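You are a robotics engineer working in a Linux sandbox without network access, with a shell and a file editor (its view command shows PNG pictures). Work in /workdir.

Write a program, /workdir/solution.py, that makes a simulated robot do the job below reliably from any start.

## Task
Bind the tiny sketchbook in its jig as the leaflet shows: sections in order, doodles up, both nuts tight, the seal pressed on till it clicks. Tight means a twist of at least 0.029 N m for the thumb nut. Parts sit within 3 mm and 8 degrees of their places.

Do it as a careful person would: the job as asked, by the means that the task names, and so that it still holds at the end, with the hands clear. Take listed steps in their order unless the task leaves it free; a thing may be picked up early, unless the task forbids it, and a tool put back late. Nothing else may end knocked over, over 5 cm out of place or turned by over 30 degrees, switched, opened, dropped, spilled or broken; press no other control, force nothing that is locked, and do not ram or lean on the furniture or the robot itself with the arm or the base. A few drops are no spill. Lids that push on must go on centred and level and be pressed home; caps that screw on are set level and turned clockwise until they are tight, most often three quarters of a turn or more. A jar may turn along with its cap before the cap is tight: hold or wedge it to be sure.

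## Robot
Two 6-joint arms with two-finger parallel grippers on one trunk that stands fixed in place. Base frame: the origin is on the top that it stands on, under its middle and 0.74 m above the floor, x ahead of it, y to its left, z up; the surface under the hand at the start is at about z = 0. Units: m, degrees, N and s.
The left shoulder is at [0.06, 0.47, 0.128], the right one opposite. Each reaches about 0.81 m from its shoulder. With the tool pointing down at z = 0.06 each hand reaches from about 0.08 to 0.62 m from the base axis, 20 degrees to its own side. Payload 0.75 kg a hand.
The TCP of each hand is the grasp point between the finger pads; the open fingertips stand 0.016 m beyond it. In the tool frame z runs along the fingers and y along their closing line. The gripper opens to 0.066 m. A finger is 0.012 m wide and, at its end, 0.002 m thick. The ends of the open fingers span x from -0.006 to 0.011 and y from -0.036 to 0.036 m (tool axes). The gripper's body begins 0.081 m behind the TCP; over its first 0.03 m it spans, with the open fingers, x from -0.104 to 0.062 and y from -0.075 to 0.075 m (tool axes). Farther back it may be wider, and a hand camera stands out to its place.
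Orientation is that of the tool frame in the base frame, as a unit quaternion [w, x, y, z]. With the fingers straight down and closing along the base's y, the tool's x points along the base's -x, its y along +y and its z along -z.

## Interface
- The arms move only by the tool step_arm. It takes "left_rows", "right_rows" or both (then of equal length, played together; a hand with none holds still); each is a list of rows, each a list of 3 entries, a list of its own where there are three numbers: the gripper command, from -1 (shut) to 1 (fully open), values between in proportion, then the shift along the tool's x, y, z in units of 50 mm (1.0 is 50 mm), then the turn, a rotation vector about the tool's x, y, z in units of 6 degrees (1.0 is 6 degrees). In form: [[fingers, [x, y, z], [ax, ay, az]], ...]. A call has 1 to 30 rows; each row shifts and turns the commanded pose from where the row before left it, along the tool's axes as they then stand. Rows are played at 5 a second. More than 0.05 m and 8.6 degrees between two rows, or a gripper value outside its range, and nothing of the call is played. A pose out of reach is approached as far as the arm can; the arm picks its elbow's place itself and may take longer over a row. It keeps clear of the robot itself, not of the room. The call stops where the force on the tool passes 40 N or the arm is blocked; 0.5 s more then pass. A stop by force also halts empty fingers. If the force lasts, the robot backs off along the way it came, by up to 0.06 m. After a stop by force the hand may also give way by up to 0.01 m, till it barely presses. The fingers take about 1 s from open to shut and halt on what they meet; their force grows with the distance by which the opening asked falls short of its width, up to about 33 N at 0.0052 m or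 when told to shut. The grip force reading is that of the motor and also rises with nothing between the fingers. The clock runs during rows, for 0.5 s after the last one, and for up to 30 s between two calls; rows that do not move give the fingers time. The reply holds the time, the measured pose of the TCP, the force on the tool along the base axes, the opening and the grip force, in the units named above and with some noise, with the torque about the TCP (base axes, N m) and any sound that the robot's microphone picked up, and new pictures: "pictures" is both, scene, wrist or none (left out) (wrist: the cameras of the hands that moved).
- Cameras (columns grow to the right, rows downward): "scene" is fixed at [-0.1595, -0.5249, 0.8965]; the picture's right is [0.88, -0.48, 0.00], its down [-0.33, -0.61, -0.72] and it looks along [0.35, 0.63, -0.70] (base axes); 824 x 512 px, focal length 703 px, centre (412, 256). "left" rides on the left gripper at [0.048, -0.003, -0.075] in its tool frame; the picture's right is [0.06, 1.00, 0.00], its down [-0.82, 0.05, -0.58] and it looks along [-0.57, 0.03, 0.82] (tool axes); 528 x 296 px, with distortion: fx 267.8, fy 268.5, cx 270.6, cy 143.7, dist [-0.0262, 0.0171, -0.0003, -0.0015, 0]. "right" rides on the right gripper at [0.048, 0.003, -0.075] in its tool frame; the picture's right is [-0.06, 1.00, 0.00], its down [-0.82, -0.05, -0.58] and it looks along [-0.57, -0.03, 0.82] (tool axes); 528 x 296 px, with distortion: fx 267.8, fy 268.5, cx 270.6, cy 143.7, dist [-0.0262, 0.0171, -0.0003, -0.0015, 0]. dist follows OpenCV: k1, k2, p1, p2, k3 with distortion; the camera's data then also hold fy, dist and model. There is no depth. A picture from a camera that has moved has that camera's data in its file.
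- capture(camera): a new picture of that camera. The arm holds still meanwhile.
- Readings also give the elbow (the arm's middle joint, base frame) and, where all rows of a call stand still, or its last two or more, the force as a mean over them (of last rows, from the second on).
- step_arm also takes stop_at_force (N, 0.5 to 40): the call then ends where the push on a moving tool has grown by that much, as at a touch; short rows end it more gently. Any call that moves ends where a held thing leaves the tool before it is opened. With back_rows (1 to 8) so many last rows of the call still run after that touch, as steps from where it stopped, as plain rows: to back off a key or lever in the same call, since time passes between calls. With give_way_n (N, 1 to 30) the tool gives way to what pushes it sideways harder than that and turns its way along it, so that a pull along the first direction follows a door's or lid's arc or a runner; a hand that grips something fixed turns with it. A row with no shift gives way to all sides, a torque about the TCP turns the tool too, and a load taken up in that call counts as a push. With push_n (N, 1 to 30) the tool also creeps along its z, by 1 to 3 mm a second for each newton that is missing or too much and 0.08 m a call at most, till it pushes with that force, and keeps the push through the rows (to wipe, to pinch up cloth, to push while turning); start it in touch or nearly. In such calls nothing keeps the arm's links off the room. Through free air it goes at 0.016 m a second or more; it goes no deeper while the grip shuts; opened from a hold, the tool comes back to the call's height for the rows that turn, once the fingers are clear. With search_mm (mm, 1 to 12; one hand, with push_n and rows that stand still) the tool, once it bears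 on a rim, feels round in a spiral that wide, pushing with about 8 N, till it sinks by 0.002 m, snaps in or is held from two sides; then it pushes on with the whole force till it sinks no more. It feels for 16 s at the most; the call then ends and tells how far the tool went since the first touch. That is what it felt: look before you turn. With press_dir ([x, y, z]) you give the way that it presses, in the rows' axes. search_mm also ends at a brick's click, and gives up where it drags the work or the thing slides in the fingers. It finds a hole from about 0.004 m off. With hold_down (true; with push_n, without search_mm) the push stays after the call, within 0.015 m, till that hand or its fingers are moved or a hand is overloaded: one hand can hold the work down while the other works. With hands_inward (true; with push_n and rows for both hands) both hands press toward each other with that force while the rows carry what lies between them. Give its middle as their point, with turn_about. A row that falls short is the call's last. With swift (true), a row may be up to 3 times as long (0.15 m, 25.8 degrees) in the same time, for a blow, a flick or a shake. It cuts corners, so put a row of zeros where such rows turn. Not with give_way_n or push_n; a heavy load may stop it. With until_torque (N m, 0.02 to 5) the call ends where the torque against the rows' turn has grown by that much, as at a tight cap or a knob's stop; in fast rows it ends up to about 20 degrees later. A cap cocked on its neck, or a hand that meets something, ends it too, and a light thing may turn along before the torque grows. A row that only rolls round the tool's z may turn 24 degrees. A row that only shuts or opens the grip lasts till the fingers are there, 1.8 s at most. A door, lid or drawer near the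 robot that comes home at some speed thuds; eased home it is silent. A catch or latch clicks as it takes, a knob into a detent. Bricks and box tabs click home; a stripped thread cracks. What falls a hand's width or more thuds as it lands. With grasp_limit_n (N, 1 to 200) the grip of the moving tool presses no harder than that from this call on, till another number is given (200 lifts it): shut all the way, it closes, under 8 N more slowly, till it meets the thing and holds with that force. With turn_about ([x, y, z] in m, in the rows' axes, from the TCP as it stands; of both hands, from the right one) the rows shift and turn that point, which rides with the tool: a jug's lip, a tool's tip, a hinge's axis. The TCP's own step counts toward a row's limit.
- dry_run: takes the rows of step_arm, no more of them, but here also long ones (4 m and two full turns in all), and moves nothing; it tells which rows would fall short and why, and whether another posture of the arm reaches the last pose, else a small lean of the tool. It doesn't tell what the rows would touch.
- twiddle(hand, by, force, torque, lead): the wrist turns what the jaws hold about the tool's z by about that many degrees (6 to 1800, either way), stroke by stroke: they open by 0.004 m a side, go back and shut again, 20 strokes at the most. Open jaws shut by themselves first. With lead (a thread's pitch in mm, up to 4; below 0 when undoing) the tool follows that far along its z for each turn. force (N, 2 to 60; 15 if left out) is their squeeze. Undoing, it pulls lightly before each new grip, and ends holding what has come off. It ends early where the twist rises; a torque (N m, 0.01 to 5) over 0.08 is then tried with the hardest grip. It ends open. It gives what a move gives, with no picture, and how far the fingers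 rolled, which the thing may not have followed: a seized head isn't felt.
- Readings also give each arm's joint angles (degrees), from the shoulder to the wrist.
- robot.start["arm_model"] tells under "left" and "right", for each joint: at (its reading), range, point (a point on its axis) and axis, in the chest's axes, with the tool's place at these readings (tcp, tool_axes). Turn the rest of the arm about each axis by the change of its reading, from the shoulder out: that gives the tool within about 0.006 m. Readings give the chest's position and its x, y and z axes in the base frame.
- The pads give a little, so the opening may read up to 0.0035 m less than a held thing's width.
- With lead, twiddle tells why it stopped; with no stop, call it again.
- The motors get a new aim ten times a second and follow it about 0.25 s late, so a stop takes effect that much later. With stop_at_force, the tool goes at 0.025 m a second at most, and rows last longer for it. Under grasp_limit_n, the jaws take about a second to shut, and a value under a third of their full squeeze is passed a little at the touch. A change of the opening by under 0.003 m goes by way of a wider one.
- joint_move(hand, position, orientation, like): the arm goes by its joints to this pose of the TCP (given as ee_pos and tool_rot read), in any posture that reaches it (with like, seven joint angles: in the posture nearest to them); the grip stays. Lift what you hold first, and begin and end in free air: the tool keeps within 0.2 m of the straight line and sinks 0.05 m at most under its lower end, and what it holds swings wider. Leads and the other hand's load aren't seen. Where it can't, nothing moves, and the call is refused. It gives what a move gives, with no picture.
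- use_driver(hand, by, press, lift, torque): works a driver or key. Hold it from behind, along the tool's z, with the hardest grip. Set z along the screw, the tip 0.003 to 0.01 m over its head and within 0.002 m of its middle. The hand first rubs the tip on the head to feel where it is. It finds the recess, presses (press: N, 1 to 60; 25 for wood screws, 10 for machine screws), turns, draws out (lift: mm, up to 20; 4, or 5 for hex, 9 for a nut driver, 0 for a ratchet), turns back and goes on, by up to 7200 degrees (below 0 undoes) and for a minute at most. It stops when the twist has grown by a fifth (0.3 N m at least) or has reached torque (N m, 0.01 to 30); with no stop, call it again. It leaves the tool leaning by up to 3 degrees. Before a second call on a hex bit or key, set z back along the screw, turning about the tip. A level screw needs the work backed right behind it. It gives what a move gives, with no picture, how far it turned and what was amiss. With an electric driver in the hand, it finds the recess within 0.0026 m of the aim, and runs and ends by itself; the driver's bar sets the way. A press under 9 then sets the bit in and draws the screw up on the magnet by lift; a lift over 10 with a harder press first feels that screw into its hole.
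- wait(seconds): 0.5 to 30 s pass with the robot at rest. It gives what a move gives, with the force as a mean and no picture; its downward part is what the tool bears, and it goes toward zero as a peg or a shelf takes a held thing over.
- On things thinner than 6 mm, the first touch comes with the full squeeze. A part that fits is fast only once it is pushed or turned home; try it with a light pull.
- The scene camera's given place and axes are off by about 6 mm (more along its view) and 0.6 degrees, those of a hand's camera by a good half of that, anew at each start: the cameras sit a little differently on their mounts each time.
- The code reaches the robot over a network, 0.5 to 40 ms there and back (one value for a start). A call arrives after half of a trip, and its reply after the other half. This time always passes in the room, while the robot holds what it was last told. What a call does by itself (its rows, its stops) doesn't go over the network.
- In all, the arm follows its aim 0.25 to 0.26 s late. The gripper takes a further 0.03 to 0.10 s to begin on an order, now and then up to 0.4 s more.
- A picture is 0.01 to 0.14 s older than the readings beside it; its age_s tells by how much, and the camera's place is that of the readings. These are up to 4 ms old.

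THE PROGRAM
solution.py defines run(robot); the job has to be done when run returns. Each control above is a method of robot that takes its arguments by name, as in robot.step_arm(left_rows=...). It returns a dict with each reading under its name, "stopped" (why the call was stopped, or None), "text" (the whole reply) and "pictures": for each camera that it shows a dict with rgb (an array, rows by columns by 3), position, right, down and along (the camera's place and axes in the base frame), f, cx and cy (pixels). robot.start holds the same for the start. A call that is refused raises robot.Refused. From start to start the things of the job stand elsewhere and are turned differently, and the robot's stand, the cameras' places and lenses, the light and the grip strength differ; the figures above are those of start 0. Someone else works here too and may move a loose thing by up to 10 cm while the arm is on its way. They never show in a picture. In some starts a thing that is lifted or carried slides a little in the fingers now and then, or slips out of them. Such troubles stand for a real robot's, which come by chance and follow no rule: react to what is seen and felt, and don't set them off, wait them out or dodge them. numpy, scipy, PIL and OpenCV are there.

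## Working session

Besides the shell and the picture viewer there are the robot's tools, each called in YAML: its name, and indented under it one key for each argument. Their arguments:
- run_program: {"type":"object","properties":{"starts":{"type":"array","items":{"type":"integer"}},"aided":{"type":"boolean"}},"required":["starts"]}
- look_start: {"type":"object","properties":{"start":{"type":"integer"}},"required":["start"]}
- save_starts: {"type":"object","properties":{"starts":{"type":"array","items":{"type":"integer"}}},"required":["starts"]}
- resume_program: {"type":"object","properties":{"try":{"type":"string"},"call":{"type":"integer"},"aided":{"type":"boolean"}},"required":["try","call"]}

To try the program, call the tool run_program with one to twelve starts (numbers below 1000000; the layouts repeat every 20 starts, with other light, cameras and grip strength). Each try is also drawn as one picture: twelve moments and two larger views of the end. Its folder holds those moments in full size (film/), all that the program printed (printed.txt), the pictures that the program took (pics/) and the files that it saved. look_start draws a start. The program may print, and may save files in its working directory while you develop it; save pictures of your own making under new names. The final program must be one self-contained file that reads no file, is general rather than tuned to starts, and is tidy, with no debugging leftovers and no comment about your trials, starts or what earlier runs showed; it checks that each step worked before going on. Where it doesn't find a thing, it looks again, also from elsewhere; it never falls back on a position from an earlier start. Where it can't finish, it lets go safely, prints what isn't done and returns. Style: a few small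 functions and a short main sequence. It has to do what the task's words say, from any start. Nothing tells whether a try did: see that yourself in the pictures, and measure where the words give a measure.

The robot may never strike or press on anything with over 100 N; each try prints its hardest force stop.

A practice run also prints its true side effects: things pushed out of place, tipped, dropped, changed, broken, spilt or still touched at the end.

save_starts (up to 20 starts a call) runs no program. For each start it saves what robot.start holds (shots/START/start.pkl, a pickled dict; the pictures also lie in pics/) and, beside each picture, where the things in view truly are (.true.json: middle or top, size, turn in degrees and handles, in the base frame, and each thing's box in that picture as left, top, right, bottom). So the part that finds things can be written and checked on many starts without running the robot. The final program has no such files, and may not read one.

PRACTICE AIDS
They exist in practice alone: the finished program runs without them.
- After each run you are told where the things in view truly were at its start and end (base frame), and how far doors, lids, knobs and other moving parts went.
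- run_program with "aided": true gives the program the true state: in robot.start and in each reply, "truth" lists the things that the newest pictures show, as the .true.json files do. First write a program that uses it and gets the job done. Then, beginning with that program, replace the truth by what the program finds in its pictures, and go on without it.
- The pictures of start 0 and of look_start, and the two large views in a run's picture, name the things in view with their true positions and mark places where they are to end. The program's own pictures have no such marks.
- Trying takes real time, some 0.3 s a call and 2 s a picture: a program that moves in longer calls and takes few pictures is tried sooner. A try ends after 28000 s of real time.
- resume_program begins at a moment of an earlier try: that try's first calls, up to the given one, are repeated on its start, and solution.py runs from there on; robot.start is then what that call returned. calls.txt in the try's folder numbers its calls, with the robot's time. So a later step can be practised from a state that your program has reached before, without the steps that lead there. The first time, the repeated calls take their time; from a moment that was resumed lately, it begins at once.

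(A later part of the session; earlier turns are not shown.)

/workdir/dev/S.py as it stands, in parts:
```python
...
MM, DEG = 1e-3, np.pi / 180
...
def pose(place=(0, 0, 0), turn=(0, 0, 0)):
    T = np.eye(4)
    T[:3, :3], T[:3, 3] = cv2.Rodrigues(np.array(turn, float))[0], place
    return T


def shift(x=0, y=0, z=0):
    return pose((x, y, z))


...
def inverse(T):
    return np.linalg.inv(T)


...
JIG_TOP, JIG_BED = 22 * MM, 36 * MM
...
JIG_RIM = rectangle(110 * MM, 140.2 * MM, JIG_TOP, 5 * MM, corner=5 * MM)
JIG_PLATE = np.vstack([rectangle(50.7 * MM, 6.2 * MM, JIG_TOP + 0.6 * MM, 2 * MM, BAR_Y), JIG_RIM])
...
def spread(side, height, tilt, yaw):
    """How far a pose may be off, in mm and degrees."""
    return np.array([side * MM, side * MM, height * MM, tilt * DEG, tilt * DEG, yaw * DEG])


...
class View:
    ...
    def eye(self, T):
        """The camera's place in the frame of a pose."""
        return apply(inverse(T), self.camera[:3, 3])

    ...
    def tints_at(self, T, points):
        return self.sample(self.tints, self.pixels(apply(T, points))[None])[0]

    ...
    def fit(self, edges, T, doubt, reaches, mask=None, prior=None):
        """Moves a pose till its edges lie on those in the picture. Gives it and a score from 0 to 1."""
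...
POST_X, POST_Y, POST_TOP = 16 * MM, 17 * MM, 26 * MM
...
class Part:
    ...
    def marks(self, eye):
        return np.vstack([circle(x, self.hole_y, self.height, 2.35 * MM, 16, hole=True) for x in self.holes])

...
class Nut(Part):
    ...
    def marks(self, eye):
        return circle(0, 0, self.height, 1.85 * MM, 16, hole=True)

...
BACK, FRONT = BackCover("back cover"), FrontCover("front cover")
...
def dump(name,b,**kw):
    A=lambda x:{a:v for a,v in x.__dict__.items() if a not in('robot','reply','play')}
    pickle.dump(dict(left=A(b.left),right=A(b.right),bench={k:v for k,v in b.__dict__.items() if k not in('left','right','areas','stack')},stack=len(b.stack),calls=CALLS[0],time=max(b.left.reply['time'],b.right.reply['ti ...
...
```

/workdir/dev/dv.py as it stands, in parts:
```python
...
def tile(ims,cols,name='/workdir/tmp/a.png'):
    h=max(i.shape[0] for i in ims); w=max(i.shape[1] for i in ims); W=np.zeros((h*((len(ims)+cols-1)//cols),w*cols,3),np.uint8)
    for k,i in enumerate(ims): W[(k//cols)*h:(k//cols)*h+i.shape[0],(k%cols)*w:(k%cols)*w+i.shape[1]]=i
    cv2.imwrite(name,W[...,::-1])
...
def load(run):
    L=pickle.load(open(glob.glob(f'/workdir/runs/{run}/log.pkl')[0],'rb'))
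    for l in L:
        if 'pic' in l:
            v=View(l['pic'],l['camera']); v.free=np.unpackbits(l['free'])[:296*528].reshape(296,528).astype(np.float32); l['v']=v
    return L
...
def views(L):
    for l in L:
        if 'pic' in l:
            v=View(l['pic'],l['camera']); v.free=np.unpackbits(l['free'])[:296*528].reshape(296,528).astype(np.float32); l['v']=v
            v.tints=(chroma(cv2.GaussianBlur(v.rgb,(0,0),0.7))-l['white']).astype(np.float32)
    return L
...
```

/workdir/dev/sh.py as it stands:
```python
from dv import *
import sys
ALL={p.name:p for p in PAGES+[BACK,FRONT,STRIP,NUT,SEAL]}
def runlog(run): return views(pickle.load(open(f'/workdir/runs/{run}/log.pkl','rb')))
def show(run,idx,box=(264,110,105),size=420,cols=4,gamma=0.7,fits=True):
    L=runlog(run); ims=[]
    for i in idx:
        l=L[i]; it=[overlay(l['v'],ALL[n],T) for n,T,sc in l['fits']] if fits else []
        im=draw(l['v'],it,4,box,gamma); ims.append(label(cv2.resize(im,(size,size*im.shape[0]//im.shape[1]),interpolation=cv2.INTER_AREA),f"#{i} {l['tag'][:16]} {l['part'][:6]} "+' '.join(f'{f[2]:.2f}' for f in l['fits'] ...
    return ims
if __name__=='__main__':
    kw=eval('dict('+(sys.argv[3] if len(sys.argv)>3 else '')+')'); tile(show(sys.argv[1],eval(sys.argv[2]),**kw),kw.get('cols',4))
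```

```bash
cd /workdir/dev; cat > m1.py <<'EOF'
from sh import *
ims=show('031_start90',[26,27,28],box=None,size=528)+show('031_start91',[18,19,20],box=None,size=528)
for r,f in (('031_start90',-1),('031_start91',-1),('031_start92',-1)):
    p=sorted(glob.glob(f'/workdir/runs/{r}/film/*.png'))[f]; ims.append(cv2.resize(cv2.imread(p)[...,::-1],(528,330))[:296])
tile(ims,3)
EOF
python m1.py
```

```text
(no output)
```

View /workdir/tmp/a.png

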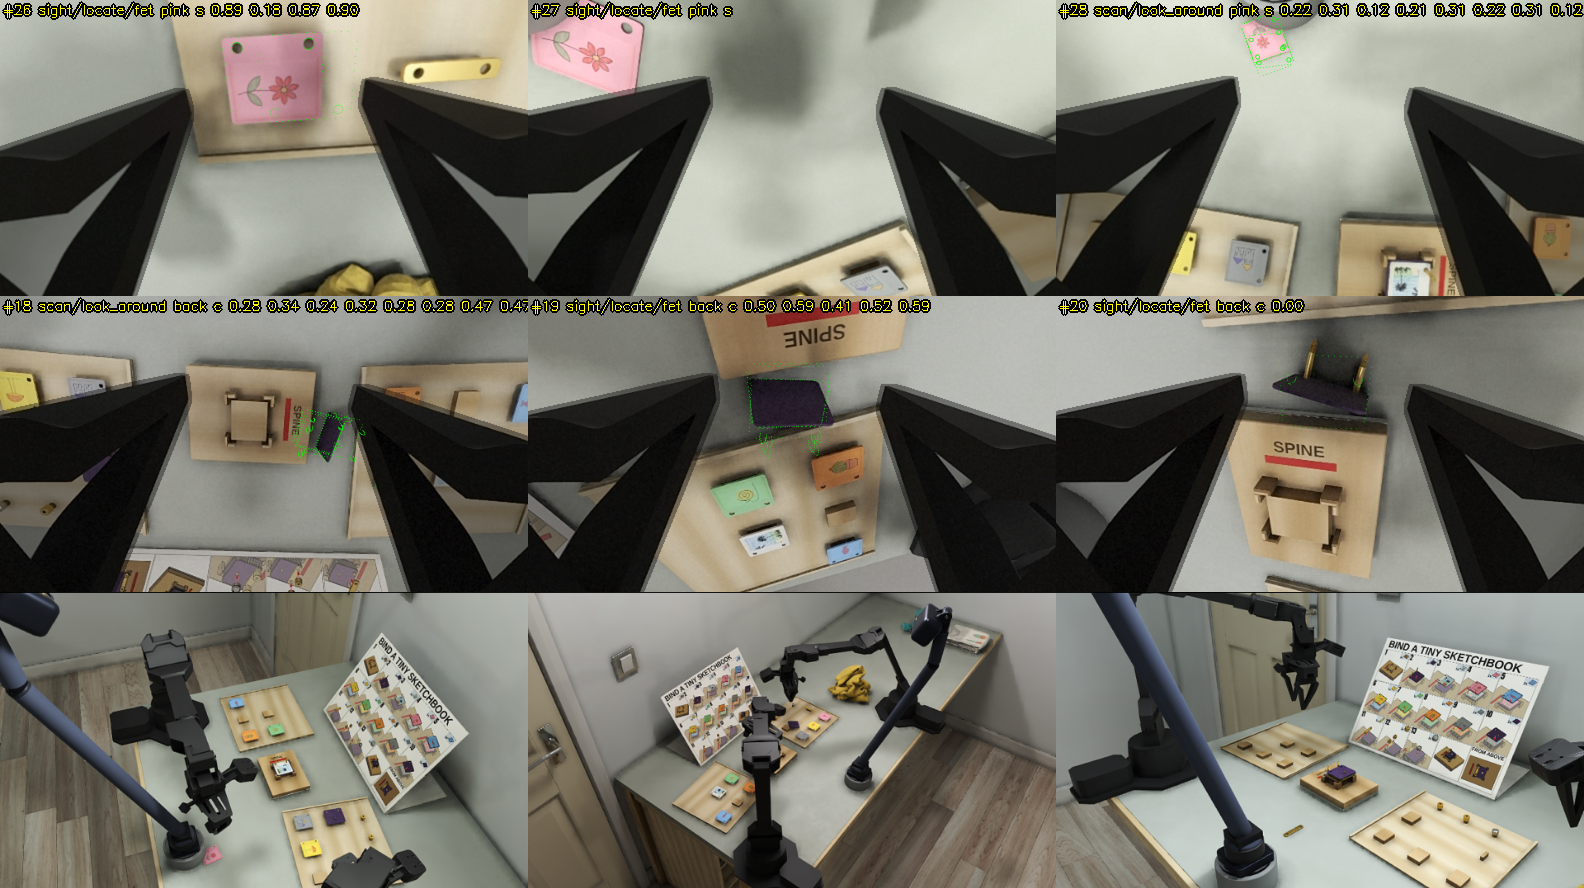

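```bash
cd /workdir/runs; awk '/STATE blue/{f=1} f' 031_start92/log.txt | grep -v "^  fit.*score 0.[0-4]\|settle\| 200\. \]\|move r\|fingers [1-9]" | cut -c1-150 | sed -n '14,135p'
```

```text
  spot yellow section [141.4  50.8  -0.7] [ 0.8 -0.1 44.8] score 0.97
  c191 move l to [142.9  49.4  -2.7] [ 0.8 -0.1 44.8] err [-1.2 -1.5  2.9] [-0.1  0.1 -0.4] F [ 0.2 -0.8  1.1] w 58.6
  c192 move l to [142.9  49.4  -5.6] [ 0.8 -0.1 44.8] err [-1.2 -1.4  5.7] [-0.3  0.3 -0.4] F [-0.6  2.5  2.2] w 58.6
  c193 fingers 0 -> 44.5 grip 8.8 z 0.1
  held [ 0.   3.8 -0.8] [0. 0. 0.]
  c194 move l to [142.9  49.4  17.8] [ 0.8 -0.1 44.8] err [-0.6  0.8 -0.2] [ 0.1 -0.1  0.2] F [ 1.8 -4.   0.4] w 44.5
  STOP left stopped in row 11 (left hand): the held thing left the tool; the commanded pose is now the measured one [199.3  55.8  77.2] [ 0.4  0.  29.
TROUBLE a move of the left arm ended early (stopped in row 11 (left hand): the held thing left the tool; the commanded pose is now the measured one)
  c198 move l to [160.  56. 200.] [15.9 15.9 89. ] err [0.6 3.2 8.8] [-0.5  0.9 -0.1] F [-2.7  4.9 -3.9] w 65.7
#37 look left scan/look_around/recover/install yellow section t=450
  c201 move l to [190.5  57.9  35. ] [ 0.   0.  30.8] err [-0.2  0.4  0.3] [0.2 0.  0.1] F [-0.4  2.3 -1.5] w 65.7
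#38 look left sight/locate/fetch yellow section t=457
  fit yellow section [192.9  59.4  -0.2] [ 0.1  0.  30.9] score 0.87
  fit yellow section [192.8  59.4  -0. ] [ 0.5  0.2 31. ] score 0.95
  spot yellow section [192.8  59.4  -0. ] [ 0.5  0.2 31. ] score 0.95
  c205 move l to [193.8  57.7  -2.1] [ 0.5  0.2 31. ] err [-0.8 -0.3  2.4] [-0.2  0.  -0.1] F [-1.1  3.   1.9] w 58.8
  c206 move l to [193.8  57.7  -4.5] [ 0.5  0.2 31. ] err [-0.7 -0.4  4.9] [-0.4  0.1  0.2] F [-0.5  1.8  4.8] w 58.8
  c207 fingers 0 -> 44.5 grip 8.8 z 0.2
  held [ 0.   2.5 -0.2] [0. 0. 0.]
  c208 move l to [193.8  57.7  18.4] [ 0.5  0.2 31. ] err [-0.1 -1.1 -1. ] [-0.1  0.  -0.2] F [ 2.7 -8.7 -1.2] w 44.5
  STOP left stopped in row 15 (left hand): the held thing left the tool; the commanded pose is now the measured one [294.7  88.3  73.1] [-0.2 -0.   3.
TROUBLE a move of the left arm ended early (stopped in row 15 (left hand): the held thing left the tool; the commanded pose is now the measured one)
#39 look left scan/look_around/recover/install yellow section t=479
  c215 move l to [313.1 128.1  74.9] [ 1.1 -0.  -0.6] err [-0.1 -0.8 -0.8] [0.  0.  0.1] F [ 3.6 -5.2  0.5] w 66.0
#40 look left follow_jig/install yellow section t=486
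jig now [309.8  93.9   0. ] [ 0.   0.  -0.6]
  c218 move l to [256.5  86.1  66.9] [  1.5 -31.   -1.3] err [-0.1  0.8 -0. ] [-0.   0.1  0.1] F [-0.3  4.3 -2.7] w 66.0
#41 look left sight/locate/fetch yellow section t=496
  fit yellow section [276.8  89.3  34.7] [  0.  -31.3  -2.2] score 0.85
  fit yellow section [276.8  89.3  34.7] [ -0.1 -30.7  -2.3] score 0.83
  spot yellow section [276.8  89.3  34.7] [  0.  -31.3  -2.2] score 0.85
  c222 move l to [276.5  87.3  34.9] [  0.  -31.3  -2.2] err [ 0.1 -1.   1.3] [-0.1  0.2 -0. ] F [-0.6  2.8 -2.5] w 59.4
  c223 fingers 0 -> 44.5 grip 8.7 z 36.6
  held [ 0.   3.1 -1.8] [0. 0. 0.]
  c224 move l to [276.5  87.3  76.4] [  0.  -31.3  -2.2] err [-0.2 -0.8  0.8] [-0.   0.1  0.2] F [ 1.3 -4.1 -0.1] w 44.5
  c225 move l to [310.3  92.   73.8] [ 0.   0.  -0.3] err [0.8 0.6 1.1] [-0.1 -0.2 -0.1] F [ 1.1 -0.6 -0.1] w 44.5
#42 look left measure/enter/thread yellow section t=511
  fit yellow section [311.4  95.6  73.4] [-0.8 -1.1  0. ] score 0.77
  in hand [ 0.2  3.2 -1.5] [-0.7 -0.9  0.4]
  c227 move l to [310.3  91.6  65.9] [ 0.5  0.8 -0.7] err [ 1.4 -1.   2. ] [-0.3 -0.4 -0.1] F [ 2.9 -4.1  0.7] w 44.5
  c237 move l to [309.6  92.7  57.5] [ 1.2  1.3 -0.9] err [ 0.  -0.1  0.8] [-0.1  0.  -0. ] F [-2.   3.4 -1.6] w 44.5
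  DIP yellow section [-0.5  0.7 -5.1] [ 0.4  0.4 -0.1] held [ 0.2  3.2 -1.5] [-0.7 -0.9  0.4]
#43 look left measure/thread/install yellow section t=524
  fit yellow section [310.   95.6  57. ] [ 0.1  0.6 -0.5] score 0.76
  in hand [ 0.2  3.1 -1.4] [-1.1 -0.8  0.3]
  c239 move l to [310.1  91.9  44.8] [ 1.1  0.8 -0.6] err [ 0.1 -0.4 -0.4] [0.1 0.1 0. ] F [ 3.5 -5.6 -0.5] w 44.5
  c242 move l to [310.1  91.2  63.6] [ 1.1  0.8 -0.6] err [ 0.7 -1.5 -1. ] [-0.  0. -0.] F [  7.  -10.8   0.9] w 56.4
  c243 move l to [310.4 100.1  72. ] [ 0.   0.  -0.3] err [ 0.2 -0.5 -1.6] [ 0.2  0.1 -0.1] F [ 1.5 -2.2 -2. ] w 66.0
#44 look left inspect/thread/install yellow section t=533
  fit yellow section [310.   94.5  43.6] [ 0.4  0.3 -0.4] score 0.88
  book [310.3  94.1  36. ] [ 0.   0.  -0.3]
STATE yellow 532.8
  c246 move l to [371.5 272.7  46.5] [-0.1 -0.6  4.7] err [ 0.2 -0.1  0.1] [0.  0.1 0.1] F [-3.4  1.7 -2.1] w 66.0
#45 look left sight/locate/fetch green section t=552
  fit green section [372.4 274.2  15.6] [-0.  -0.   4.7] score 0.85
  spot green section [372.4 274.2  15.6] [-0.  -0.   4.7] score 0.85
  c250 move l to [372.5 272.2  13.6] [-0.  -0.   4.7] err [-1.1 -0.2 -0.9] [0.1 0.2 0. ] F [-0.2 -0.9 -1.3] w 59.4
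  c251 fingers 0 -> 44.5 grip 8.8 z 12.8
  held [0.  2.5 2.8] [0. 0. 0.]
  c252 move l to [372.5 272.2  33.6] [-0.  -0.   4.7] err [-0.9 -0.1  0.9] [-0.   0.1 -0. ] F [-6.6  3.3 -2.3] w 44.5
  c253 move l to [310.3  92.6  69.2] [ 0.   0.  -0.3] err [-1.5 -0.8  0.5] [-0.1  0.1 -0.1] F [-2.9  3.2 -2.4] w 44.5
#46 look left measure/enter/thread green section t=563
  fit green section [309.   94.2  73.1] [-1.1  2.5  0.3] score 0.77
  in hand [0.1 2.4 3.3] [-1.1  2.5  0.6]
  c255 move l to [310.5  92.4  61.2] [ 0.9 -2.6 -0.8] err [-1.3 -0.2  0.3] [-0.   0.  -0.3] F [-2.6  2.  -1.5] w 44.5
  c258 move l to [310.1  93.4  53.1] [ 1.7 -2.1 -1. ] err [-0.8 -0.  -0.1] [-0.  -0.  -0.1] F [-0.7  1.  -1.2] w 44.5
  DIP green section [-1.1  0.6 -5.7] [ 0.5  0.3 -0.3] held [0.1 2.4 3.3] [-1.1  2.5  0.6]
#47 look left measure/thread/install green section t=570
  fit green section [309.2  95.7  56.7] [ 1.6  0.3 -0.9] score 0.74
  in hand [0.  2.4 3.5] [-0.1  2.4  0.2]
  c260 move l to [310.4  92.7  45.1] [ 0.1 -2.4 -0.5] err [-0.4 -0.6  0.8] [-0.1  0.  -0.1] F [ 1.9 -4.1 -0.1] w 44.5
  c263 move l to [309.9  92.   63.5] [-0.  -2.4 -0.5] err [ 0.4 -1.  -1.2] [-0.   0.   0.1] F [ 5.4 -8.3 -0.1] w 56.4
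  c264 move l to [310.4 100.1  72. ] [ 0.   0.  -0.3] err [-0.7 -0.7 -1.8] [-0.   0.   0.1] F [ 4.5 -7.8 -2.2] w 66.0
#48 look left inspect/thread/install green section t=579
  fit green section [307.5  93.8  45.3] [ 0.3  0.2 -2.1] score 0.88
TROUBLE the green section does not lie in its place
  c267 move l to [307.6  94.6  80.6] [ 0.3  0.2 -2.1] err [-0.5  0.6 -0.3] [-0.   0.1  0.1] F [ 2.7 -3.9  0.5] w 66.0
#49 look left sight/locate/fetch green section t=582
  fit green section [307.5  93.6  45.4] [-0.   0.  -2.1] score 0.85
  fit green section [307.5  93.5  45.2] [-0.2  0.8 -2.2] score 0.90
  fit green section [307.5  93.6  45.3] [-0.1 -0.  -2.1] score 0.86
  spot green section [307.5  93.6  45.3] [-0.1 -0.  -2.1] score 0.86
  c271 move l to [307.4  91.6  45.6] [-0.1 -0.  -2.1] err [ 1.4 -0.   0.2] [-0.2 -0.1  0. ] F [ 6.1 -7.1  0.3] w 63.1
  c272 fingers 0 -> 44.5 grip 9.2 z 45.8
  held [ 0.   1.6 -0.5] [0. 0. 0.]
  c273 move l to [307.4  91.6  65.6] [-0.1 -0.  -2.1] err [ 0.7 -0.   0.6] [-0.1  0.  -0.2] F [ 3.4 -7.2 -0.4] w 44.5
  c274 move l to [310.3  93.5  72.5] [ 0.   0.  -0.3] err [0.2 0.1 0.8] [-0.2 -0.1  0.1] F [-0.3  0.2 -0.1] w 44.5
#50 look left measure/enter/thread green section t=597
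  fit green section [310.8  96.1  71.9] [0.1 0.8 0.1] score 0.75
  in hand [ 0.2  2.5 -1.5] [0.2 0.9 0.3]
  c276 move l to [310.3  92.3  65.9] [-0.5 -1.1 -0.6] err [ 1.5 -0.1  1.2] [-0.2 -0.1  0.1] F [ 2.7 -2.2 -0.5] w 44.5
  c279 move l to [309.8  93.3  57.2] [ 0.3 -0.6 -0.7] err [ 0.4 -0.3  0.5] [-0.2 -0.1  0. ] F [ 1.4 -2.9 -0.7] w 44.5
  DIP green section [ 0.1  0.5 -5.7] [ 0.3  0.3 -0.1] held [ 0.2  2.5 -1.5] [0.2 0.9 0.3]
#51 look left measure/thread/install green section t=604
  fit green section [310.4  95.4  56.3] [ 0.5 -0.  -0.6] score 0.82
  in hand [ 0.1  2.4 -1.4] [0.4 0.7 0.1]
  c281 move l to [310.2  92.7  46.5] [-0.4 -0.6 -0.4] err [ 0.2 -0.8  0.7] [-0.2 -0.   0. ] F [ 4.6 -7.5 -0.2] w 44.5
  c284 move l to [310.3  91.8  64.9] [-0.6 -0.7 -0.4] err [-0.1 -0.1 -0.8] [ 0.1  0.1 -0. ] F [ 3.9 -5.1 -0.3] w 56.4
  c285 move l to [310.4 100.1  72. ] [ 0.   0.  -0.3] err [ 0.5 -0.9 -0.5] [-0.2 -0.1 -0.3] F [ 3.7 -6.6 -0.8] w 66.0
#52 look left inspect/thread/install green section t=613
  fit green section [310.3  94.1  44.9] [-0.1  1.2 -0.6] score 0.92
  book [310.3  94.1  36. ] [ 0.   0.  -0.3]
STATE green 613.0
  c288 move l to [284.5 265.8  47.6] [ 0.  -0.   6.3] err [-0.1 -0.7 -0.7] [ 0.1  0.1 -0.1] F [ 0.9 -0.6 -1.6] w 66.0
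#53 look left sight/locate/fetch orange section t=629
  fit orange section [287.4 267.2  14.6] [0.  0.  7.8] score 0.76
  fit orange section [287.4 267.3  14.7] [0.8 0.5 7.6] score 0.84
  spot orange section [287.4 267.2  14.6] [0.  0.  7.8] score 0.76
  c292 move l to [287.7 265.2  12.6] [0.  0.  7.8] err [-0.9  0.9 -1.6] [0.2 0.1 0.1] F [-2.5  2.9 -3.2] w 59.9
  c293 fingers 0 -> 44.5 grip 8.4 z 11.2
  held [0.  1.3 3.4] [0. 0. 0.]
  c294 move l to [287.7 265.2  32.6] [0.  0.  7.8] err [ 0.3 -0.7  1.1] [ 0.  -0.1  0.1] F [ 2.  -0.5  0.7] w 44.5
  c295 move l to [310.3  93.7  68.6] [ 0.   0.  -0.3] err [ 0.3 -1.3  0.6] [-0.2 -0.1 -0.1] F [ 5.7 -8.3  1.2] w 44.5
#54 look left measure/enter/thread orange section t=642
  fit orange section [310.6  93.5  74. ] [-1.   2.2  0.7] score 0.66
  in hand [0.1 1.1 4.8] [-0.8  2.3  1.1]
  c297 move l to [310.6  93.8  59.7] [ 0.6 -2.4 -1.4] err [-0.2  0.8 -0.1] [-0.   0.3  0.2] F [-1.1  1.1 -2.2] w 44.5
  c299 move l to [310.1  95.2  51.6] [ 1.6 -1.5 -1.2] err [0.  0.2 0.8] [-0.  -0.  -0.1] F [-0.5 -1.1 -0.5] w 44.5
  DIP orange section [-0.2  1.2 -4.8] [0.8 0.7 0.1] held [0.1 1.1 4.8] [-0.8  2.3  1.1]
#55 look left measure/thread/install orange section t=648
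  fit orange section [310.2  96.1  57.3] [ 1.8  1.3 -0.3] score 0.64
  in hand [0.1 1.  4.9] [0.2 2.9 1. ]
```

```bash
cd /workdir/runs; grep "^jig\|  book\|^#.*inspect\|STATE\|TROUBLE\|SOUND" 031_start92/log.txt | cut -c1-130; awk '/STATE front/{f=1} f' 031_start92/log.txt | grep -v "^  fit\|settle\| 200\. \]\|fingers [1-9]" | cut -c1-150 | sed -n '8,50p'
```

```text
jig [310.4 100.3   0. ] [ 0.   0.  -0.6] [ 0.002 -0.477  0.431  0.607 -0.84   1.356] [-1.489 -0.285  0.268  2.967  1.366  0.108]
#19 look left inspect/lay_cover/install back cover t=183
  book [310.7 100.7  36. ] [ 0.   0.  -0.6]
STATE back 182.7
#23 look left inspect/thread/install white section t=231
  book [310.8 100.5  36. ] [ 0.   0.  -0.3]
STATE white 231.4
TROUBLE a move of the left arm ended early (stopped in row 13 (left hand): the held thing left the tool; the commanded pose is now
#30 look left inspect/thread/install pink section t=337
  book [310.8 100.5  36. ] [ 0.   0.  -0.3]
STATE pink 337.3
#34 look left inspect/thread/install blue section t=380
  book [310.8 100.5  36. ] [ 0.   0.  -0.3]
STATE blue 379.9
TROUBLE a move of the left arm ended early (stopped in row 11 (left hand): the held thing left the tool; the commanded pose is now
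TROUBLE a move of the left arm ended early (stopped in row 15 (left hand): the held thing left the tool; the commanded pose is now
jig now [309.8  93.9   0. ] [ 0.   0.  -0.6]
#44 look left inspect/thread/install yellow section t=533
  book [310.3  94.1  36. ] [ 0.   0.  -0.3]
STATE yellow 532.8
#48 look left inspect/thread/install green section t=579
TROUBLE the green section does not lie in its place
#52 look left inspect/thread/install green section t=613
  book [310.3  94.1  36. ] [ 0.   0.  -0.3]
STATE green 613.0
#56 look left inspect/thread/install orange section t=658
  book [310.3  94.1  36. ] [ 0.   0.  -0.3]
STATE orange 657.9
#60 look left inspect/thread/install grey section t=710
TROUBLE the grey section does not lie in its place
#64 look left inspect/thread/install grey section t=760
  book [310.3  94.1  36. ] [ 0.   0.  -0.3]
STATE grey 759.7
#69 look left inspect/thread/install front cover t=851
  book [310.3  94.1  36. ] [ 0.   0.  -0.3]
STATE front 850.9
TROUBLE a move of the left arm ended early (stopped in row 9 (left hand): the held thing left the tool; the commanded pose is now 
  c422 move r to [ 327.2 -240.    32.6] [ -0.1   0.1 179.7] err [ 0.2  0.7 -1.4] [ 0.2  0.  -0. ] F [-0.8 -1.7 -3.6] w 45.8
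  c423 move l to [280.  343.1 110. ] [ 0.   0.  -0.4] err [0.9 0.7 1.4] [-0.  -0.3  0. ] F [-1.8  0.3  0.1] w 66.0
  c424 move r to [140.   53.1  22.7] [  0.   0. 180.] err [ 1.6 -0.2  1.4] [-0.3  0.1 -0.2] F [-0.3 -6.6 -2.2] w 45.8
  c425 move r to [140.   53.1  -0.5] [  0.   0. 180.] err [1.5 0.2 2.3] [-0.   0.1 -0.2] F [ -1.3 -16.4  -1. ] w 45.8
  c428 move r to [138.2  52.6  27.3] [ -0.1   0.1 179.8] err [0.4 0.7 0. ] [ 0.2 -0.1 -0.3] F [ 1.3  1.6 -0.8] w 57.8
  c429 move r to [ 280.  -243.2  110. ] [  0.    0.  179.5] err [-2.3 -1.   1.6] [-0.1  0.1  0.2] F [5.2 4.  1.1] w 57.8
  c430 move l to [138.5  49.8  33.5] [ 0.   0.  -0.2] err [-0.6 -2.   0.2] [-0.2 -0.1  0.1] F [-0.2  0.6 -0.7] w 66.0
#71 look left sight/locate/fetch spine strip t=904
  spot spine strip [140.3  51.6  -0.9] [-0.1 -0.  -0.6] score 0.89
  c434 move l to [140.2  48.6  -2.4] [-0.1 -0.  -0.6] err [-1.4 -1.4  2.4] [-0.1  0.  -0.3] F [ 0.1 -3.5  2.8] w 60.1
  c435 move l to [140.2  48.6  -4.8] [-0.1 -0.  -0.6] err [-1.4 -1.4  4.8] [-0.6  0.  -0.3] F [ 0.1 -2.5  7.1] w 60.1
  c436 fingers 0 -> 45.8 grip 10.1 z -0.0
  held [ 0.   5.4 -0.9] [0. 0. 0.]
  c437 move l to [140.2  48.6  17.6] [-0.1 -0.  -0.6] err [ 0.   0.9 -1.9] [ 0.4  0.  -0. ] F [-0.9  4.9 -4. ] w 45.8
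  STOP left stopped in row 9 (left hand): the held thing left the tool; the commanded pose is now the measured one [194.9  54.3  75.9] [ 0.  -0.2 -1.4
TROUBLE a move of the left arm ended early (stopped in row 9 (left hand): the held thing left the tool; the commanded pose is now the measured one)
#72 look left scan/look_around/recover/install spine strip t=924
  c445 move l to [262.8  97.9  60.9] [  0.2  -0.1 -59. ] err [ 1.6 -0.7 -1. ] [-0.  -0.1  0.1] F [ 3.1 -4.6  1.1] w 66.0
#73 look left sight/locate/fetch spine strip t=964
  spot spine strip [281.   56.4  25.2] [-0.  -0.1 20. ] score 0.47
  c448 move l to [280.  170.2 110. ] [  0.   0. -59.] err [-0.4 -0.9  0.3] [ 0.1  0.2 -0. ] F [-2.1  2.6 -3.5] w 66.0
  c449 move r to [ 395.4 -119.8   46.6] [  -0.     0.  -119.3] err [-1.2 -0.5  1.8] [0.  0.  0.1] F [0.6 0.4 1.3] w 65.8
#74 look right sight/locate/fetch spine strip t=972
  spot spine strip [ 382.6 -101.6   10.3] [-0.   0.  -1.6] score 0.21
  c452 move l to [280. 295. 110.] [  0.   0. -59.] err [0.5 0.6 0.4] [-0.  -0.4  0.3] F [ 2.1 -2.5  0.8] w 66.0
  c454 move r to [200.   5. 200.] [11.8 11.8 89.4] err [-0.7  1.2  1.4] [-0.1  0.1 -0.2] F [ -6.6 -19.8  -9.2] w 65.8
#75 look right scan/survey/places/locate spine strip t=986
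  c457 move r to [ 200. -135.  200.] [11.8 11.8 89.4] err [ 1.5 -1.  -1.9] [ 0.1  0.1 -0. ] F [ 6.3 10.5  3.1] w 65.8
#76 look right scan/survey/places/locate spine strip t=990
  c460 move r to [ 280. -165.  110.] [ 0.  0. 90.] err [ 1.6  0.2 -0.1] [0.1 0.1 0.1] F [4.1 7.1 2. ] w 65.8
  c462 move l to [160. 125. 200.] [27.4 27.4 86.9] err [ 0.3 -1.4 -0. ] [-0.2 -0.4  0.1] F [ 1.6 -1.2  0.7] w 66.0
#77 look left scan/survey/places/locate spine strip t=1003
  c465 move l to [170. 155. 200.] [11.8 11.8 89.4] err [ 0.5 -0.5 -0.7] [ 0.2 -0.   0.1] F [-3.2  4.6 -4.3] w 66.0
#78 look left scan/survey/places/locate spine strip t=1006
  c468 move l to [170. 295. 200.] [11.8 11.8 89.4] err [-0.  -0.   0.2] [-0.  -0.2 -0.1] F [-0.8  1.8 -1.4] w 66.0
#79 look left scan/survey/places/locate spine strip t=1010
  c471 move l to [170. 435. 200.] [11.8 11.8 89.4] err [-1.1  0.9  0.7] [-0.  -0.3 -0.2] F [-4.5 -0.4 -2.7] w 66.0
#80 look left scan/survey/places/locate spine strip t=1014
  c474 move l to [170. 575. 200.] [11.8 11.8 89.4] err [ 0.1 -1.2 -1.4] [0.3 0.3 0. ] F [ 1.7  1.  -2.3] w 66.0
#81 look left scan/survey/places/locate spine strip t=1019
  c477 move r to [ 280.  -239.7  110. ] [ 0.   0.  90.1] err [ 1.5  1.  -0.6] [0.1 0.  0.1] F [ 0.8  1.7 -0.7] w 65.8
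  c479 move l to [139.2  53.4  47.2] [-0.  -0.   0.4] err [ 0.8  1.5 -0.1] [-0.  -0.   0.1] F [-1.3  5.6 -3.1] w 66.0
#82 look left sight/locate/fetch spine strip t=1050
```

```bash
cd /workdir/dev; cat > m2.py <<'EOF'
from sh import *
L=runlog('031_start92'); idx=[i for i,l in enumerate(L) if l['tag'].startswith('inspect')]
print(idx)
tile(show('031_start92',idx[:12],box=(264,120,115),size=390),4)
EOF
python m2.py
```

```text
[19, 23, 30, 34, 44, 48, 52, 56, 60, 64, 69]
```

View /workdir/tmp/a.png

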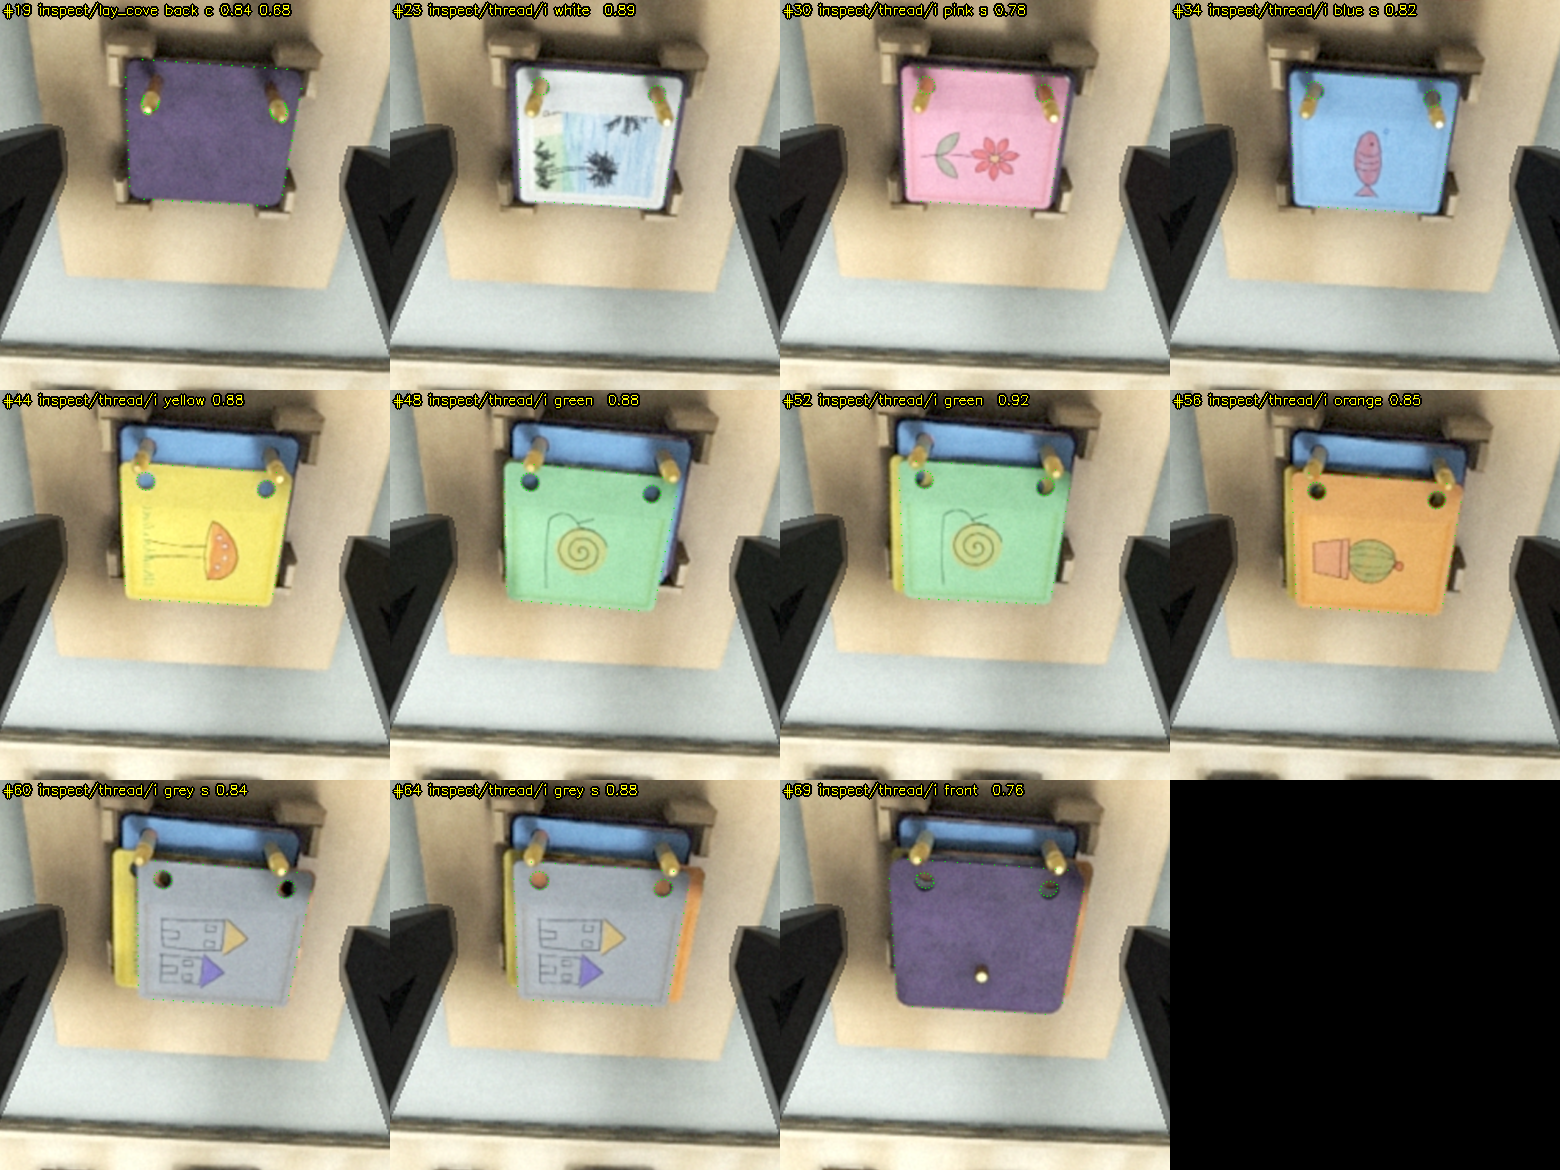

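```bash
cd /workdir/dev; cat > col.py <<'EOF'
from dv import *
import os,re
J=[];I=[]
for d in sorted(glob.glob('/workdir/runs/02[5-9]_*')+glob.glob('/workdir/runs/03[01]_*')):
    if not os.path.exists(d+'/log.pkl'): continue
    L=pickle.load(open(d+'/log.pkl','rb')); jig=book=None; n=0
    P=lambda m:(lambda a,b:pose(np.array(a.split(),float)*MM,np.array(b.split(),float)*DEG))(*m.groups())
    for s in open(d+'/log.txt'):
        m=re.match(r'jig \[(.*?)\] \[(.*?)\]',s)
        if m: jig=P(m); book=jig@shift(z=JIG_BED)
        m=re.match(r'  book \[(.*?)\] \[(.*?)\]',s)
        if m: book=P(m)
        m=re.match(r'#(\d+) look',s)
        if m and jig is not None:
            l=L[int(m.group(1))]; l.update(run=os.path.basename(d),i=int(m.group(1)),jig=jig,book=book)
            if l['tag'].startswith('follow_jig'): J.append(l)
            if l['tag'].startswith('inspect/thread') and d.split('/')[-1][:3] in('029','031'): I.append(l)
pickle.dump(J,open('/workdir/tmp/jigs.pkl','wb')); pickle.dump(I,open('/workdir/tmp/insp.pkl','wb')); print(len(J),len(I))
EOF
python col.py; cat > j1.py <<'EOF'
from dv import *
L=views(pickle.load(open('/workdir/tmp/jigs.pkl','rb')))
for l in L:
    v=l['v']; R=[]
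    for E in (JIG_RIM,JIG_PLATE):
        T0,s0=v.fit(E,l['jig'],spread(10,1,0.5,4),(4,3,2,1.5))
        fits=[v.fit(E,l['jig']@shift(x*MM,y*MM),spread(10,10,3,4),(8,6,4,3,2,1.5)) for x in range(-27,28,9) for y in range(-27,28,9)]
        T,s=max(fits,key=lambda f:f[1]); R.append(f"stay {np.round((inverse(l['jig'])@T0)[:2,3]/MM,1)} {s0:.2f} best {np.round((inverse(l['jig'])@T)[:3,3]/MM,1)} {s:.2f}")
    print(l['run'][:3],l['run'][9:],l['i'],' | '.join(R))
EOF
python j1.py; python sh.py 031_start92 "[40]" "size=900,cols=1,box=None"
```

```text
33 198
025 66 56 stay [-0.1 -0.2] 0.77 best [-0.1 -0.3  0.2] 0.77 | stay [-0.1 -0. ] 0.85 best [-0.1 -0.   0.2] 0.86
025 66 57 stay [-0.1 -0.3] 0.75 best [-0.1 -0.3 -0.1] 0.76 | stay [-0.1  0. ] 0.84 best [-0.1  0.  -0. ] 0.84
025 66 58 stay [-0.1 -0. ] 0.72 best [-0.2 -0.5 -0.2] 0.74 | stay [-0.1  0.2] 0.81 best [-0.1  0.2  0.1] 0.81
025 66 59 stay [-0.2 -0.1] 0.77 best [-0.2 -0.5 -0.2] 0.79 | stay [-0.2  0.4] 0.83 best [-0.2  0.4  0.1] 0.84
025 66 60 stay [-0.1 -0. ] 0.77 best [-0.1 -0.3 -0.1] 0.78 | stay [-0.1  0.2] 0.81 best [-0.1  0.2  0.1] 0.81
025 66 61 stay [0. 0.] 0.74 best [ 0.  -0.1  0.1] 0.70 | stay [0.  0.3] 0.83 best [0.  0.3 0.2] 0.79
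029 74 29 stay [ 0.  -0.1] 0.70 best [ 0.1 -0.4 -0.2] 0.68 | stay [0.  0.1] 0.68 best [-0.   0.2 -0. ] 0.68
030 104 57 stay [-0.1  0.1] 0.72 best [-0.2 -0.2 -0.4] 0.75 | stay [-0.1  0.3] 0.80 best [-0.1  0.2 -0.2] 0.81
030 104 59 stay [-0.6 -0.4] 0.70 best [-0.6 -0.6 -0.6] 0.72 | stay [-0.6  0.1] 0.75 best [-0.6  0.1 -0.3] 0.81
030 108 47 stay [-0.1 -0.1] 0.72 best [-0.1 -0.2 -0. ] 0.71 | stay [-0.1 -0.1] 0.70 best [-0.1 -0.1 -0. ] 0.72
030 109 58 stay [-0.2 -0.3] 0.63 best [-0.2 -0.6 -0.3] 0.65 | stay [-0.2 -0.1] 0.79 best [-0.2 -0.2 -0.2] 0.77
030 109 105 stay [-0.3 -0.1] 0.75 best [-0.3 -0.3 -0.3] 0.79 | stay [-0.3  0. ] 0.83 best [-0.3  0.  -0.2] 0.80
030 113 49 stay [-0.2 -0.1] 0.77 best [-0.2 -0.3 -0. ] 0.78 | stay [-0.2  0. ] 0.84 best [-0.2  0.   0.1] 0.83
030 118 47 stay [-0.1 -0.5] 0.78 best [-0.1 -0.6 -0. ] 0.77 | stay [-0.1 -0.2] 0.81 best [-0.1 -0.2  0.1] 0.82
030 118 49 stay [-0.2 -0.2] 0.74 best [-0.2 -0.3 -0.2] 0.75 | stay [-0.2  0. ] 0.84 best [-0.2  0.  -0.1] 0.85
030 118 72 stay [-0.1 -0.2] 0.78 best [-0.1 -0.2 -0.1] 0.77 | stay [-0.1 -0. ] 0.86 best [-0.1 -0.  -0. ] 0.86
030 118 74 stay [ 0.1 -0.3] 0.76 best [ 0.1 -0.3 -0. ] 0.76 | stay [ 0.1 -0. ] 0.85 best [ 0.1 -0.   0. ] 0.83
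031 84 41 stay [-0.3  0.3] 0.70 best [-0.3  0.1 -0.5] 0.76 | stay [-0.3  0.5] 0.82 best [-0.3  0.5 -0.4] 0.80
031 90 48 stay [-0.1  0. ] 0.67 best [-0.2 -0.4 -0.2] 0.80 | stay [-0.1  0.3] 0.79 best [-0.1  0.3 -0.1] 0.82
031 90 52 stay [-0.2  0.3] 0.75 best [-0.1  0.1 -0.2] 0.79 | stay [-0.2  0.4] 0.81 best [-0.2  0.4 -0.1] 0.84
031 90 54 stay [-0.1  0. ] 0.69 best [-0.1 -0.2 -0.2] 0.80 | stay [-0.1  0.2] 0.81 best [-0.1  0.2 -0.1] 0.82
031 90 58 stay [ 0.1 -0.2] 0.73 best [ 0.1 -0.4 -0. ] 0.71 | stay [0.1 0.2] 0.81 best [0.1 0.2 0.2] 0.82
031 90 71 stay [0.3 0.2] 0.73 best [ 0.3 -0.1 -0.3] 0.75 | stay [0.3 0.5] 0.84 best [ 0.3  0.5 -0.1] 0.81
031 90 75 stay [0.3 0. ] 0.75 best [ 0.3 -0.2 -0.3] 0.77 | stay [0.3 0.4] 0.88 best [ 0.3  0.4 -0.2] 0.87
031 91 43 stay [-0. -0.] 0.70 best [-0.1 -0.4 -0.3] 0.76 | stay [0.  0.2] 0.86 best [ 0.   0.2 -0.1] 0.88
031 91 47 stay [-0. -0.] 0.75 best [-0.  -0.2 -0.3] 0.79 | stay [-0.   0.1] 0.87 best [-0.   0.2 -0.2] 0.84
031 91 49 stay [0.2 0.1] 0.68 best [ 0.2 -0.1 -0.2] 0.71 | stay [0.2 0.1] 0.81 best [ 0.2  0.1 -0.1] 0.82
031 91 54 stay [0.2 0.3] 0.74 best [ 0.1  0.1 -0.2] 0.77 | stay [0.2 0.4] 0.83 best [ 0.1  0.4 -0.1] 0.85
031 91 68 stay [0.  0.3] 0.73 best [ 0.   0.  -0.1] 0.75 | stay [0.  0.3] 0.84 best [ 0.   0.3 -0. ] 0.81
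031 91 72 stay [ 0.  -0.2] 0.72 best [ 0.  -0.3 -0.3] 0.77 | stay [-0.  0.] 0.83 best [-0.   0.  -0.2] 0.81
031 92 40 stay [-0.5 -0.1] 0.66 best [-0.5 -6.6 -0.5] 0.63 | stay [-0.4  0.3] 0.78 best [-0.5  0.3 -0. ] 0.75
031 93 63 stay [-0.1  0.2] 0.76 best [-0.   0.1 -0.4] 0.74 | stay [-0.1  0.5] 0.81 best [-0.1  0.4 -0.3] 0.84
031 95 37 stay [-0.4 -0.1] 0.74 best [-0.4 -0.4 -0.6] 0.73 | stay [-0.4  0.2] 0.70 best [-0.4  0.2 -0.5] 0.68
```

View /workdir/tmp/a.png

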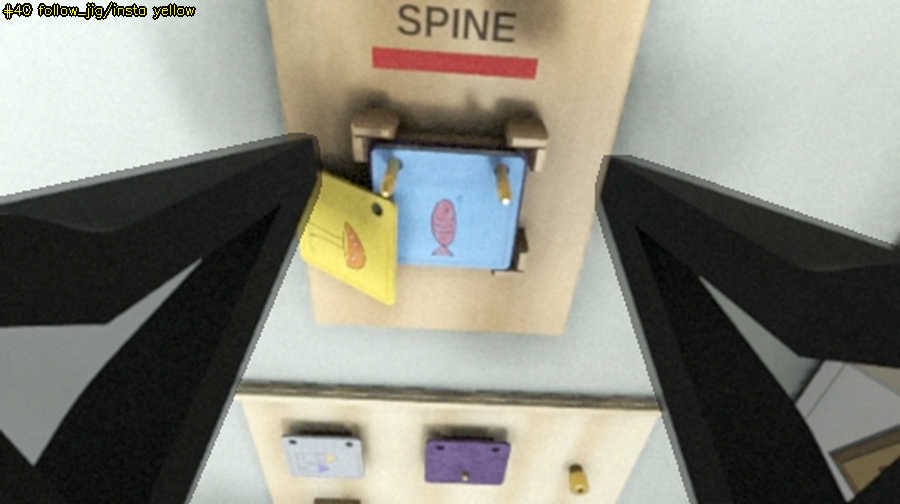

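```bash
cd /workdir/dev; cat > p1.py <<'EOF'
from dv import *
import collections
L=views(pickle.load(open('/workdir/tmp/insp.pkl','rb')))
R=collections.defaultdict(list)
def holes(v,T,part):
    """colour in the holes vs. brass"""
    return v.tints_at(T,np.array([[x,part.hole_y,part.height+z*MM] for x in part.holes for z in (0,1.5,3)]))
for l in L:
    if l['part']=='spine strip': continue
    v=l['v']; b=l['book']
    fits=[v.fit(BACK.marks(v.eye(b)),b@shift(x*MM,y*MM),spread(2,0.1,0.1,2),(3,2,1.5)) for x in (-6,-3,0,3,6) for y in range(-9,10,2)]
    d=[np.linalg.norm((inverse(b)@T@shift(y=POST_Y))[:2,3]-(0,POST_Y))/MM for T,s in fits]
    near_=max([s for (T,s),k in zip(fits,d) if k<2]+[0]); far=max([(s,round(k,1)) for (T,s),k in zip(fits,d) if k>3.5]+[(0,0)])
    R[l['part']].append((round(near_-far[0],2),round(near_,2),far[1],l['run'][-2:],l['i']))
for k,r in R.items():
    r.sort(); print(k,len(r),'median',r[len(r)//2][:2],[tuple(float(y) if not isinstance(y,str) else y for y in x) for x in r[:4]])
EOF
python p1.py
```

```text
white section 23 median (np.float64(0.05), np.float64(0.69)) [(-0.3, 0.34, 8.7, '95', 46.0), (-0.22, 0.41, 11.3, '73', 23.0), (-0.2, 0.48, 9.8, '89', 25.0), (-0.14, 0.39, 11.0, '84', 28.0)]
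pink section 22 median (np.float64(0.02), np.float64(0.59)) [(-0.21, 0.36, 7.1, '78', 29.0), (-0.16, 0.52, 4.6, '83', 28.0), (-0.15, 0.54, 4.2, '93', 31.0), (-0.15, 0.54, 10.0, '89', 30.0)]
blue section 22 median (np.float64(0.01), np.float64(0.69)) [(-0.22, 0.37, 6.0, '81', 32.0), (-0.21, 0.31, 10.2, '95', 55.0), (-0.16, 0.55, 5.2, '73', 32.0), (-0.07, 0.5, 5.7, '85', 34.0)]
yellow section 22 median (np.float64(0.1), np.float64(0.71)) [(-0.18, 0.43, 5.9, '92', 44.0), (-0.16, 0.39, 4.6, '79', 41.0), (-0.13, 0.5, 7.2, '93', 40.0), (-0.07, 0.4, 9.0, '75', 44.0)]
green section 23 median (np.float64(-0.06), np.float64(0.57)) [(-0.4, 0.38, 7.1, '92', 52.0), (-0.32, 0.27, 3.6, '78', 44.0), (-0.31, 0.29, 4.0, '81', 41.0), (-0.25, 0.35, 11.6, '73', 41.0)]
orange section 22 median (np.float64(0.0), np.float64(0.64)) [(-0.34, 0.34, 11.0, '73', 45.0), (-0.26, 0.32, 5.2, '81', 45.0), (-0.15, 0.38, 5.3, '78', 48.0), (-0.12, 0.56, 5.3, '71', 48.0)]
grey section 23 median (np.float64(0.11), np.float64(0.7)) [(-0.64, 0.16, 7.3, '92', 64.0), (-0.32, 0.49, 7.0, '92', 60.0), (-0.27, 0.39, 10.9, '81', 50.0), (-0.24, 0.45, 4.2, '70', 69.0)]
front cover 21 median (np.float64(0.18), np.float64(0.75)) [(-0.41, 0.35, 7.2, '92', 69.0), (-0.06, 0.68, 4.6, '73', 56.0), (0.01, 0.8, 10.3, '76', 61.0), (0.06, 0.77, 9.5, '87', 52.0)]
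```

```bash
cd /workdir/runs; awk '/^#82 /{f=1} f' 031_start92/log.txt | grep -v "^  fit\|settle\| 200\. \]\|fingers [1-9]\|scan/" | cut -c1-150 | head -20; cd ../dev; python sh.py 031_start92 "[72,73,77,82]" "size=700,cols=2,box=None"
```

```text
#82 look left sight/locate/fetch spine strip t=1050
  spot spine strip [133.8  43.8   8.2] [  0.   -0.  122.4] score 0.28
  c482 move l to [293.6  71.2  85.6] [ -0.   -0.1 -26.2] err [-0.6  1.8  0.8] [ 0.1  0.1 -0. ] F [-4.9  8.6 -3.2] w 66.0
#83 look left sight/locate/fetch spine strip t=1056
  spot spine strip [295.2  74.3  52.3] [-0.   0.  -0.2] score 0.32
  c485 move l to [280. 200. 110.] [  0.    0.  -26.2] err [ 1.5  0.2 -0.4] [-0.3 -0.3 -0.1] F [ 2.5 -2.1  0. ] w 66.0
  c486 move r to [290. -90. 200.] [11.8 11.8 89.4] err [-0.9 -0.8 -1.7] [ 0.1  0.2 -0.2] F [3.9 4.6 1.8] w 65.8
  c489 move r to [ 290. -230.  200.] [11.8 11.8 89.4] err [ 0.1 -2.4 -1.6] [-0.2  0.  -0.3] F [3.8 4.1 0.8] w 65.8
  c492 move r to [ 280. -260.  110.] [ 0.   0.  89.8] err [0.9 0.3 1. ] [ 0.1 -0.2 -0.1] F [5.6 5.4 3. ] w 65.8
  c493 move l to [160.  30. 200.] [27.4 27.4 86.9] err [-0.5  0.7  0.5] [-0.1 -0.3 -0. ] F [ 2.3 -4.7  2.6] w 66.0
  c496 move l to [260.  60. 200.] [11.8 11.8 89.4] err [-0.2 -1.1 -1.4] [0.  0.1 0. ] F [ 3.4 -4.5  0.3] w 66.0
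  c499 move l to [260. 200. 200.] [11.8 11.8 89.4] err [ 1.4 -0.   0. ] [-0.1  0.3  0.1] F [-0.5 -0.2 -2.5] w 66.0
  c502 move l to [260. 340. 200.] [11.8 11.8 89.4] err [-0.   0.4  1.1] [-0.2  0.3 -0. ] F [-0.8 -0.7 -0.2] w 66.0
  c505 move l to [260. 480. 200.] [11.8 11.8 89.4] err [0.9 0.5 0.2] [-0.2 -0.1  0. ] F [-3.1 -0.1 -0.9] w 66.0
  c509 move l to [278.9 338.6  46.6] [ -0.   -0.  -84.4] err [-0.8 -0.5 -1.5] [-0.2  0.3 -0.1] F [-0.7 -0.6 -3.6] w 66.0
#91 look left sight/locate/fetch spine strip t=1122
  spot spine strip [264.6 316.7  12.6] [-0.1  0.1 71.4] score 0.37
  c512 move l to [370.  263.2  45.8] [-0.   0.1  5.5] err [0.3 0.2 0.7] [0.2 0.2 0.1] F [-4.2  3.8 -2.2] w 66.0
#92 look left sight/locate/fetch spine strip t=1129
  c516 move r to [ 298.4 -386.    48.5] [  -0.1   -0.1 -121. ] err [-0.1 -0.1  0.8] [0.2 0.2 0. ] F [-1.2  1.3  1.3] w 65.8
```

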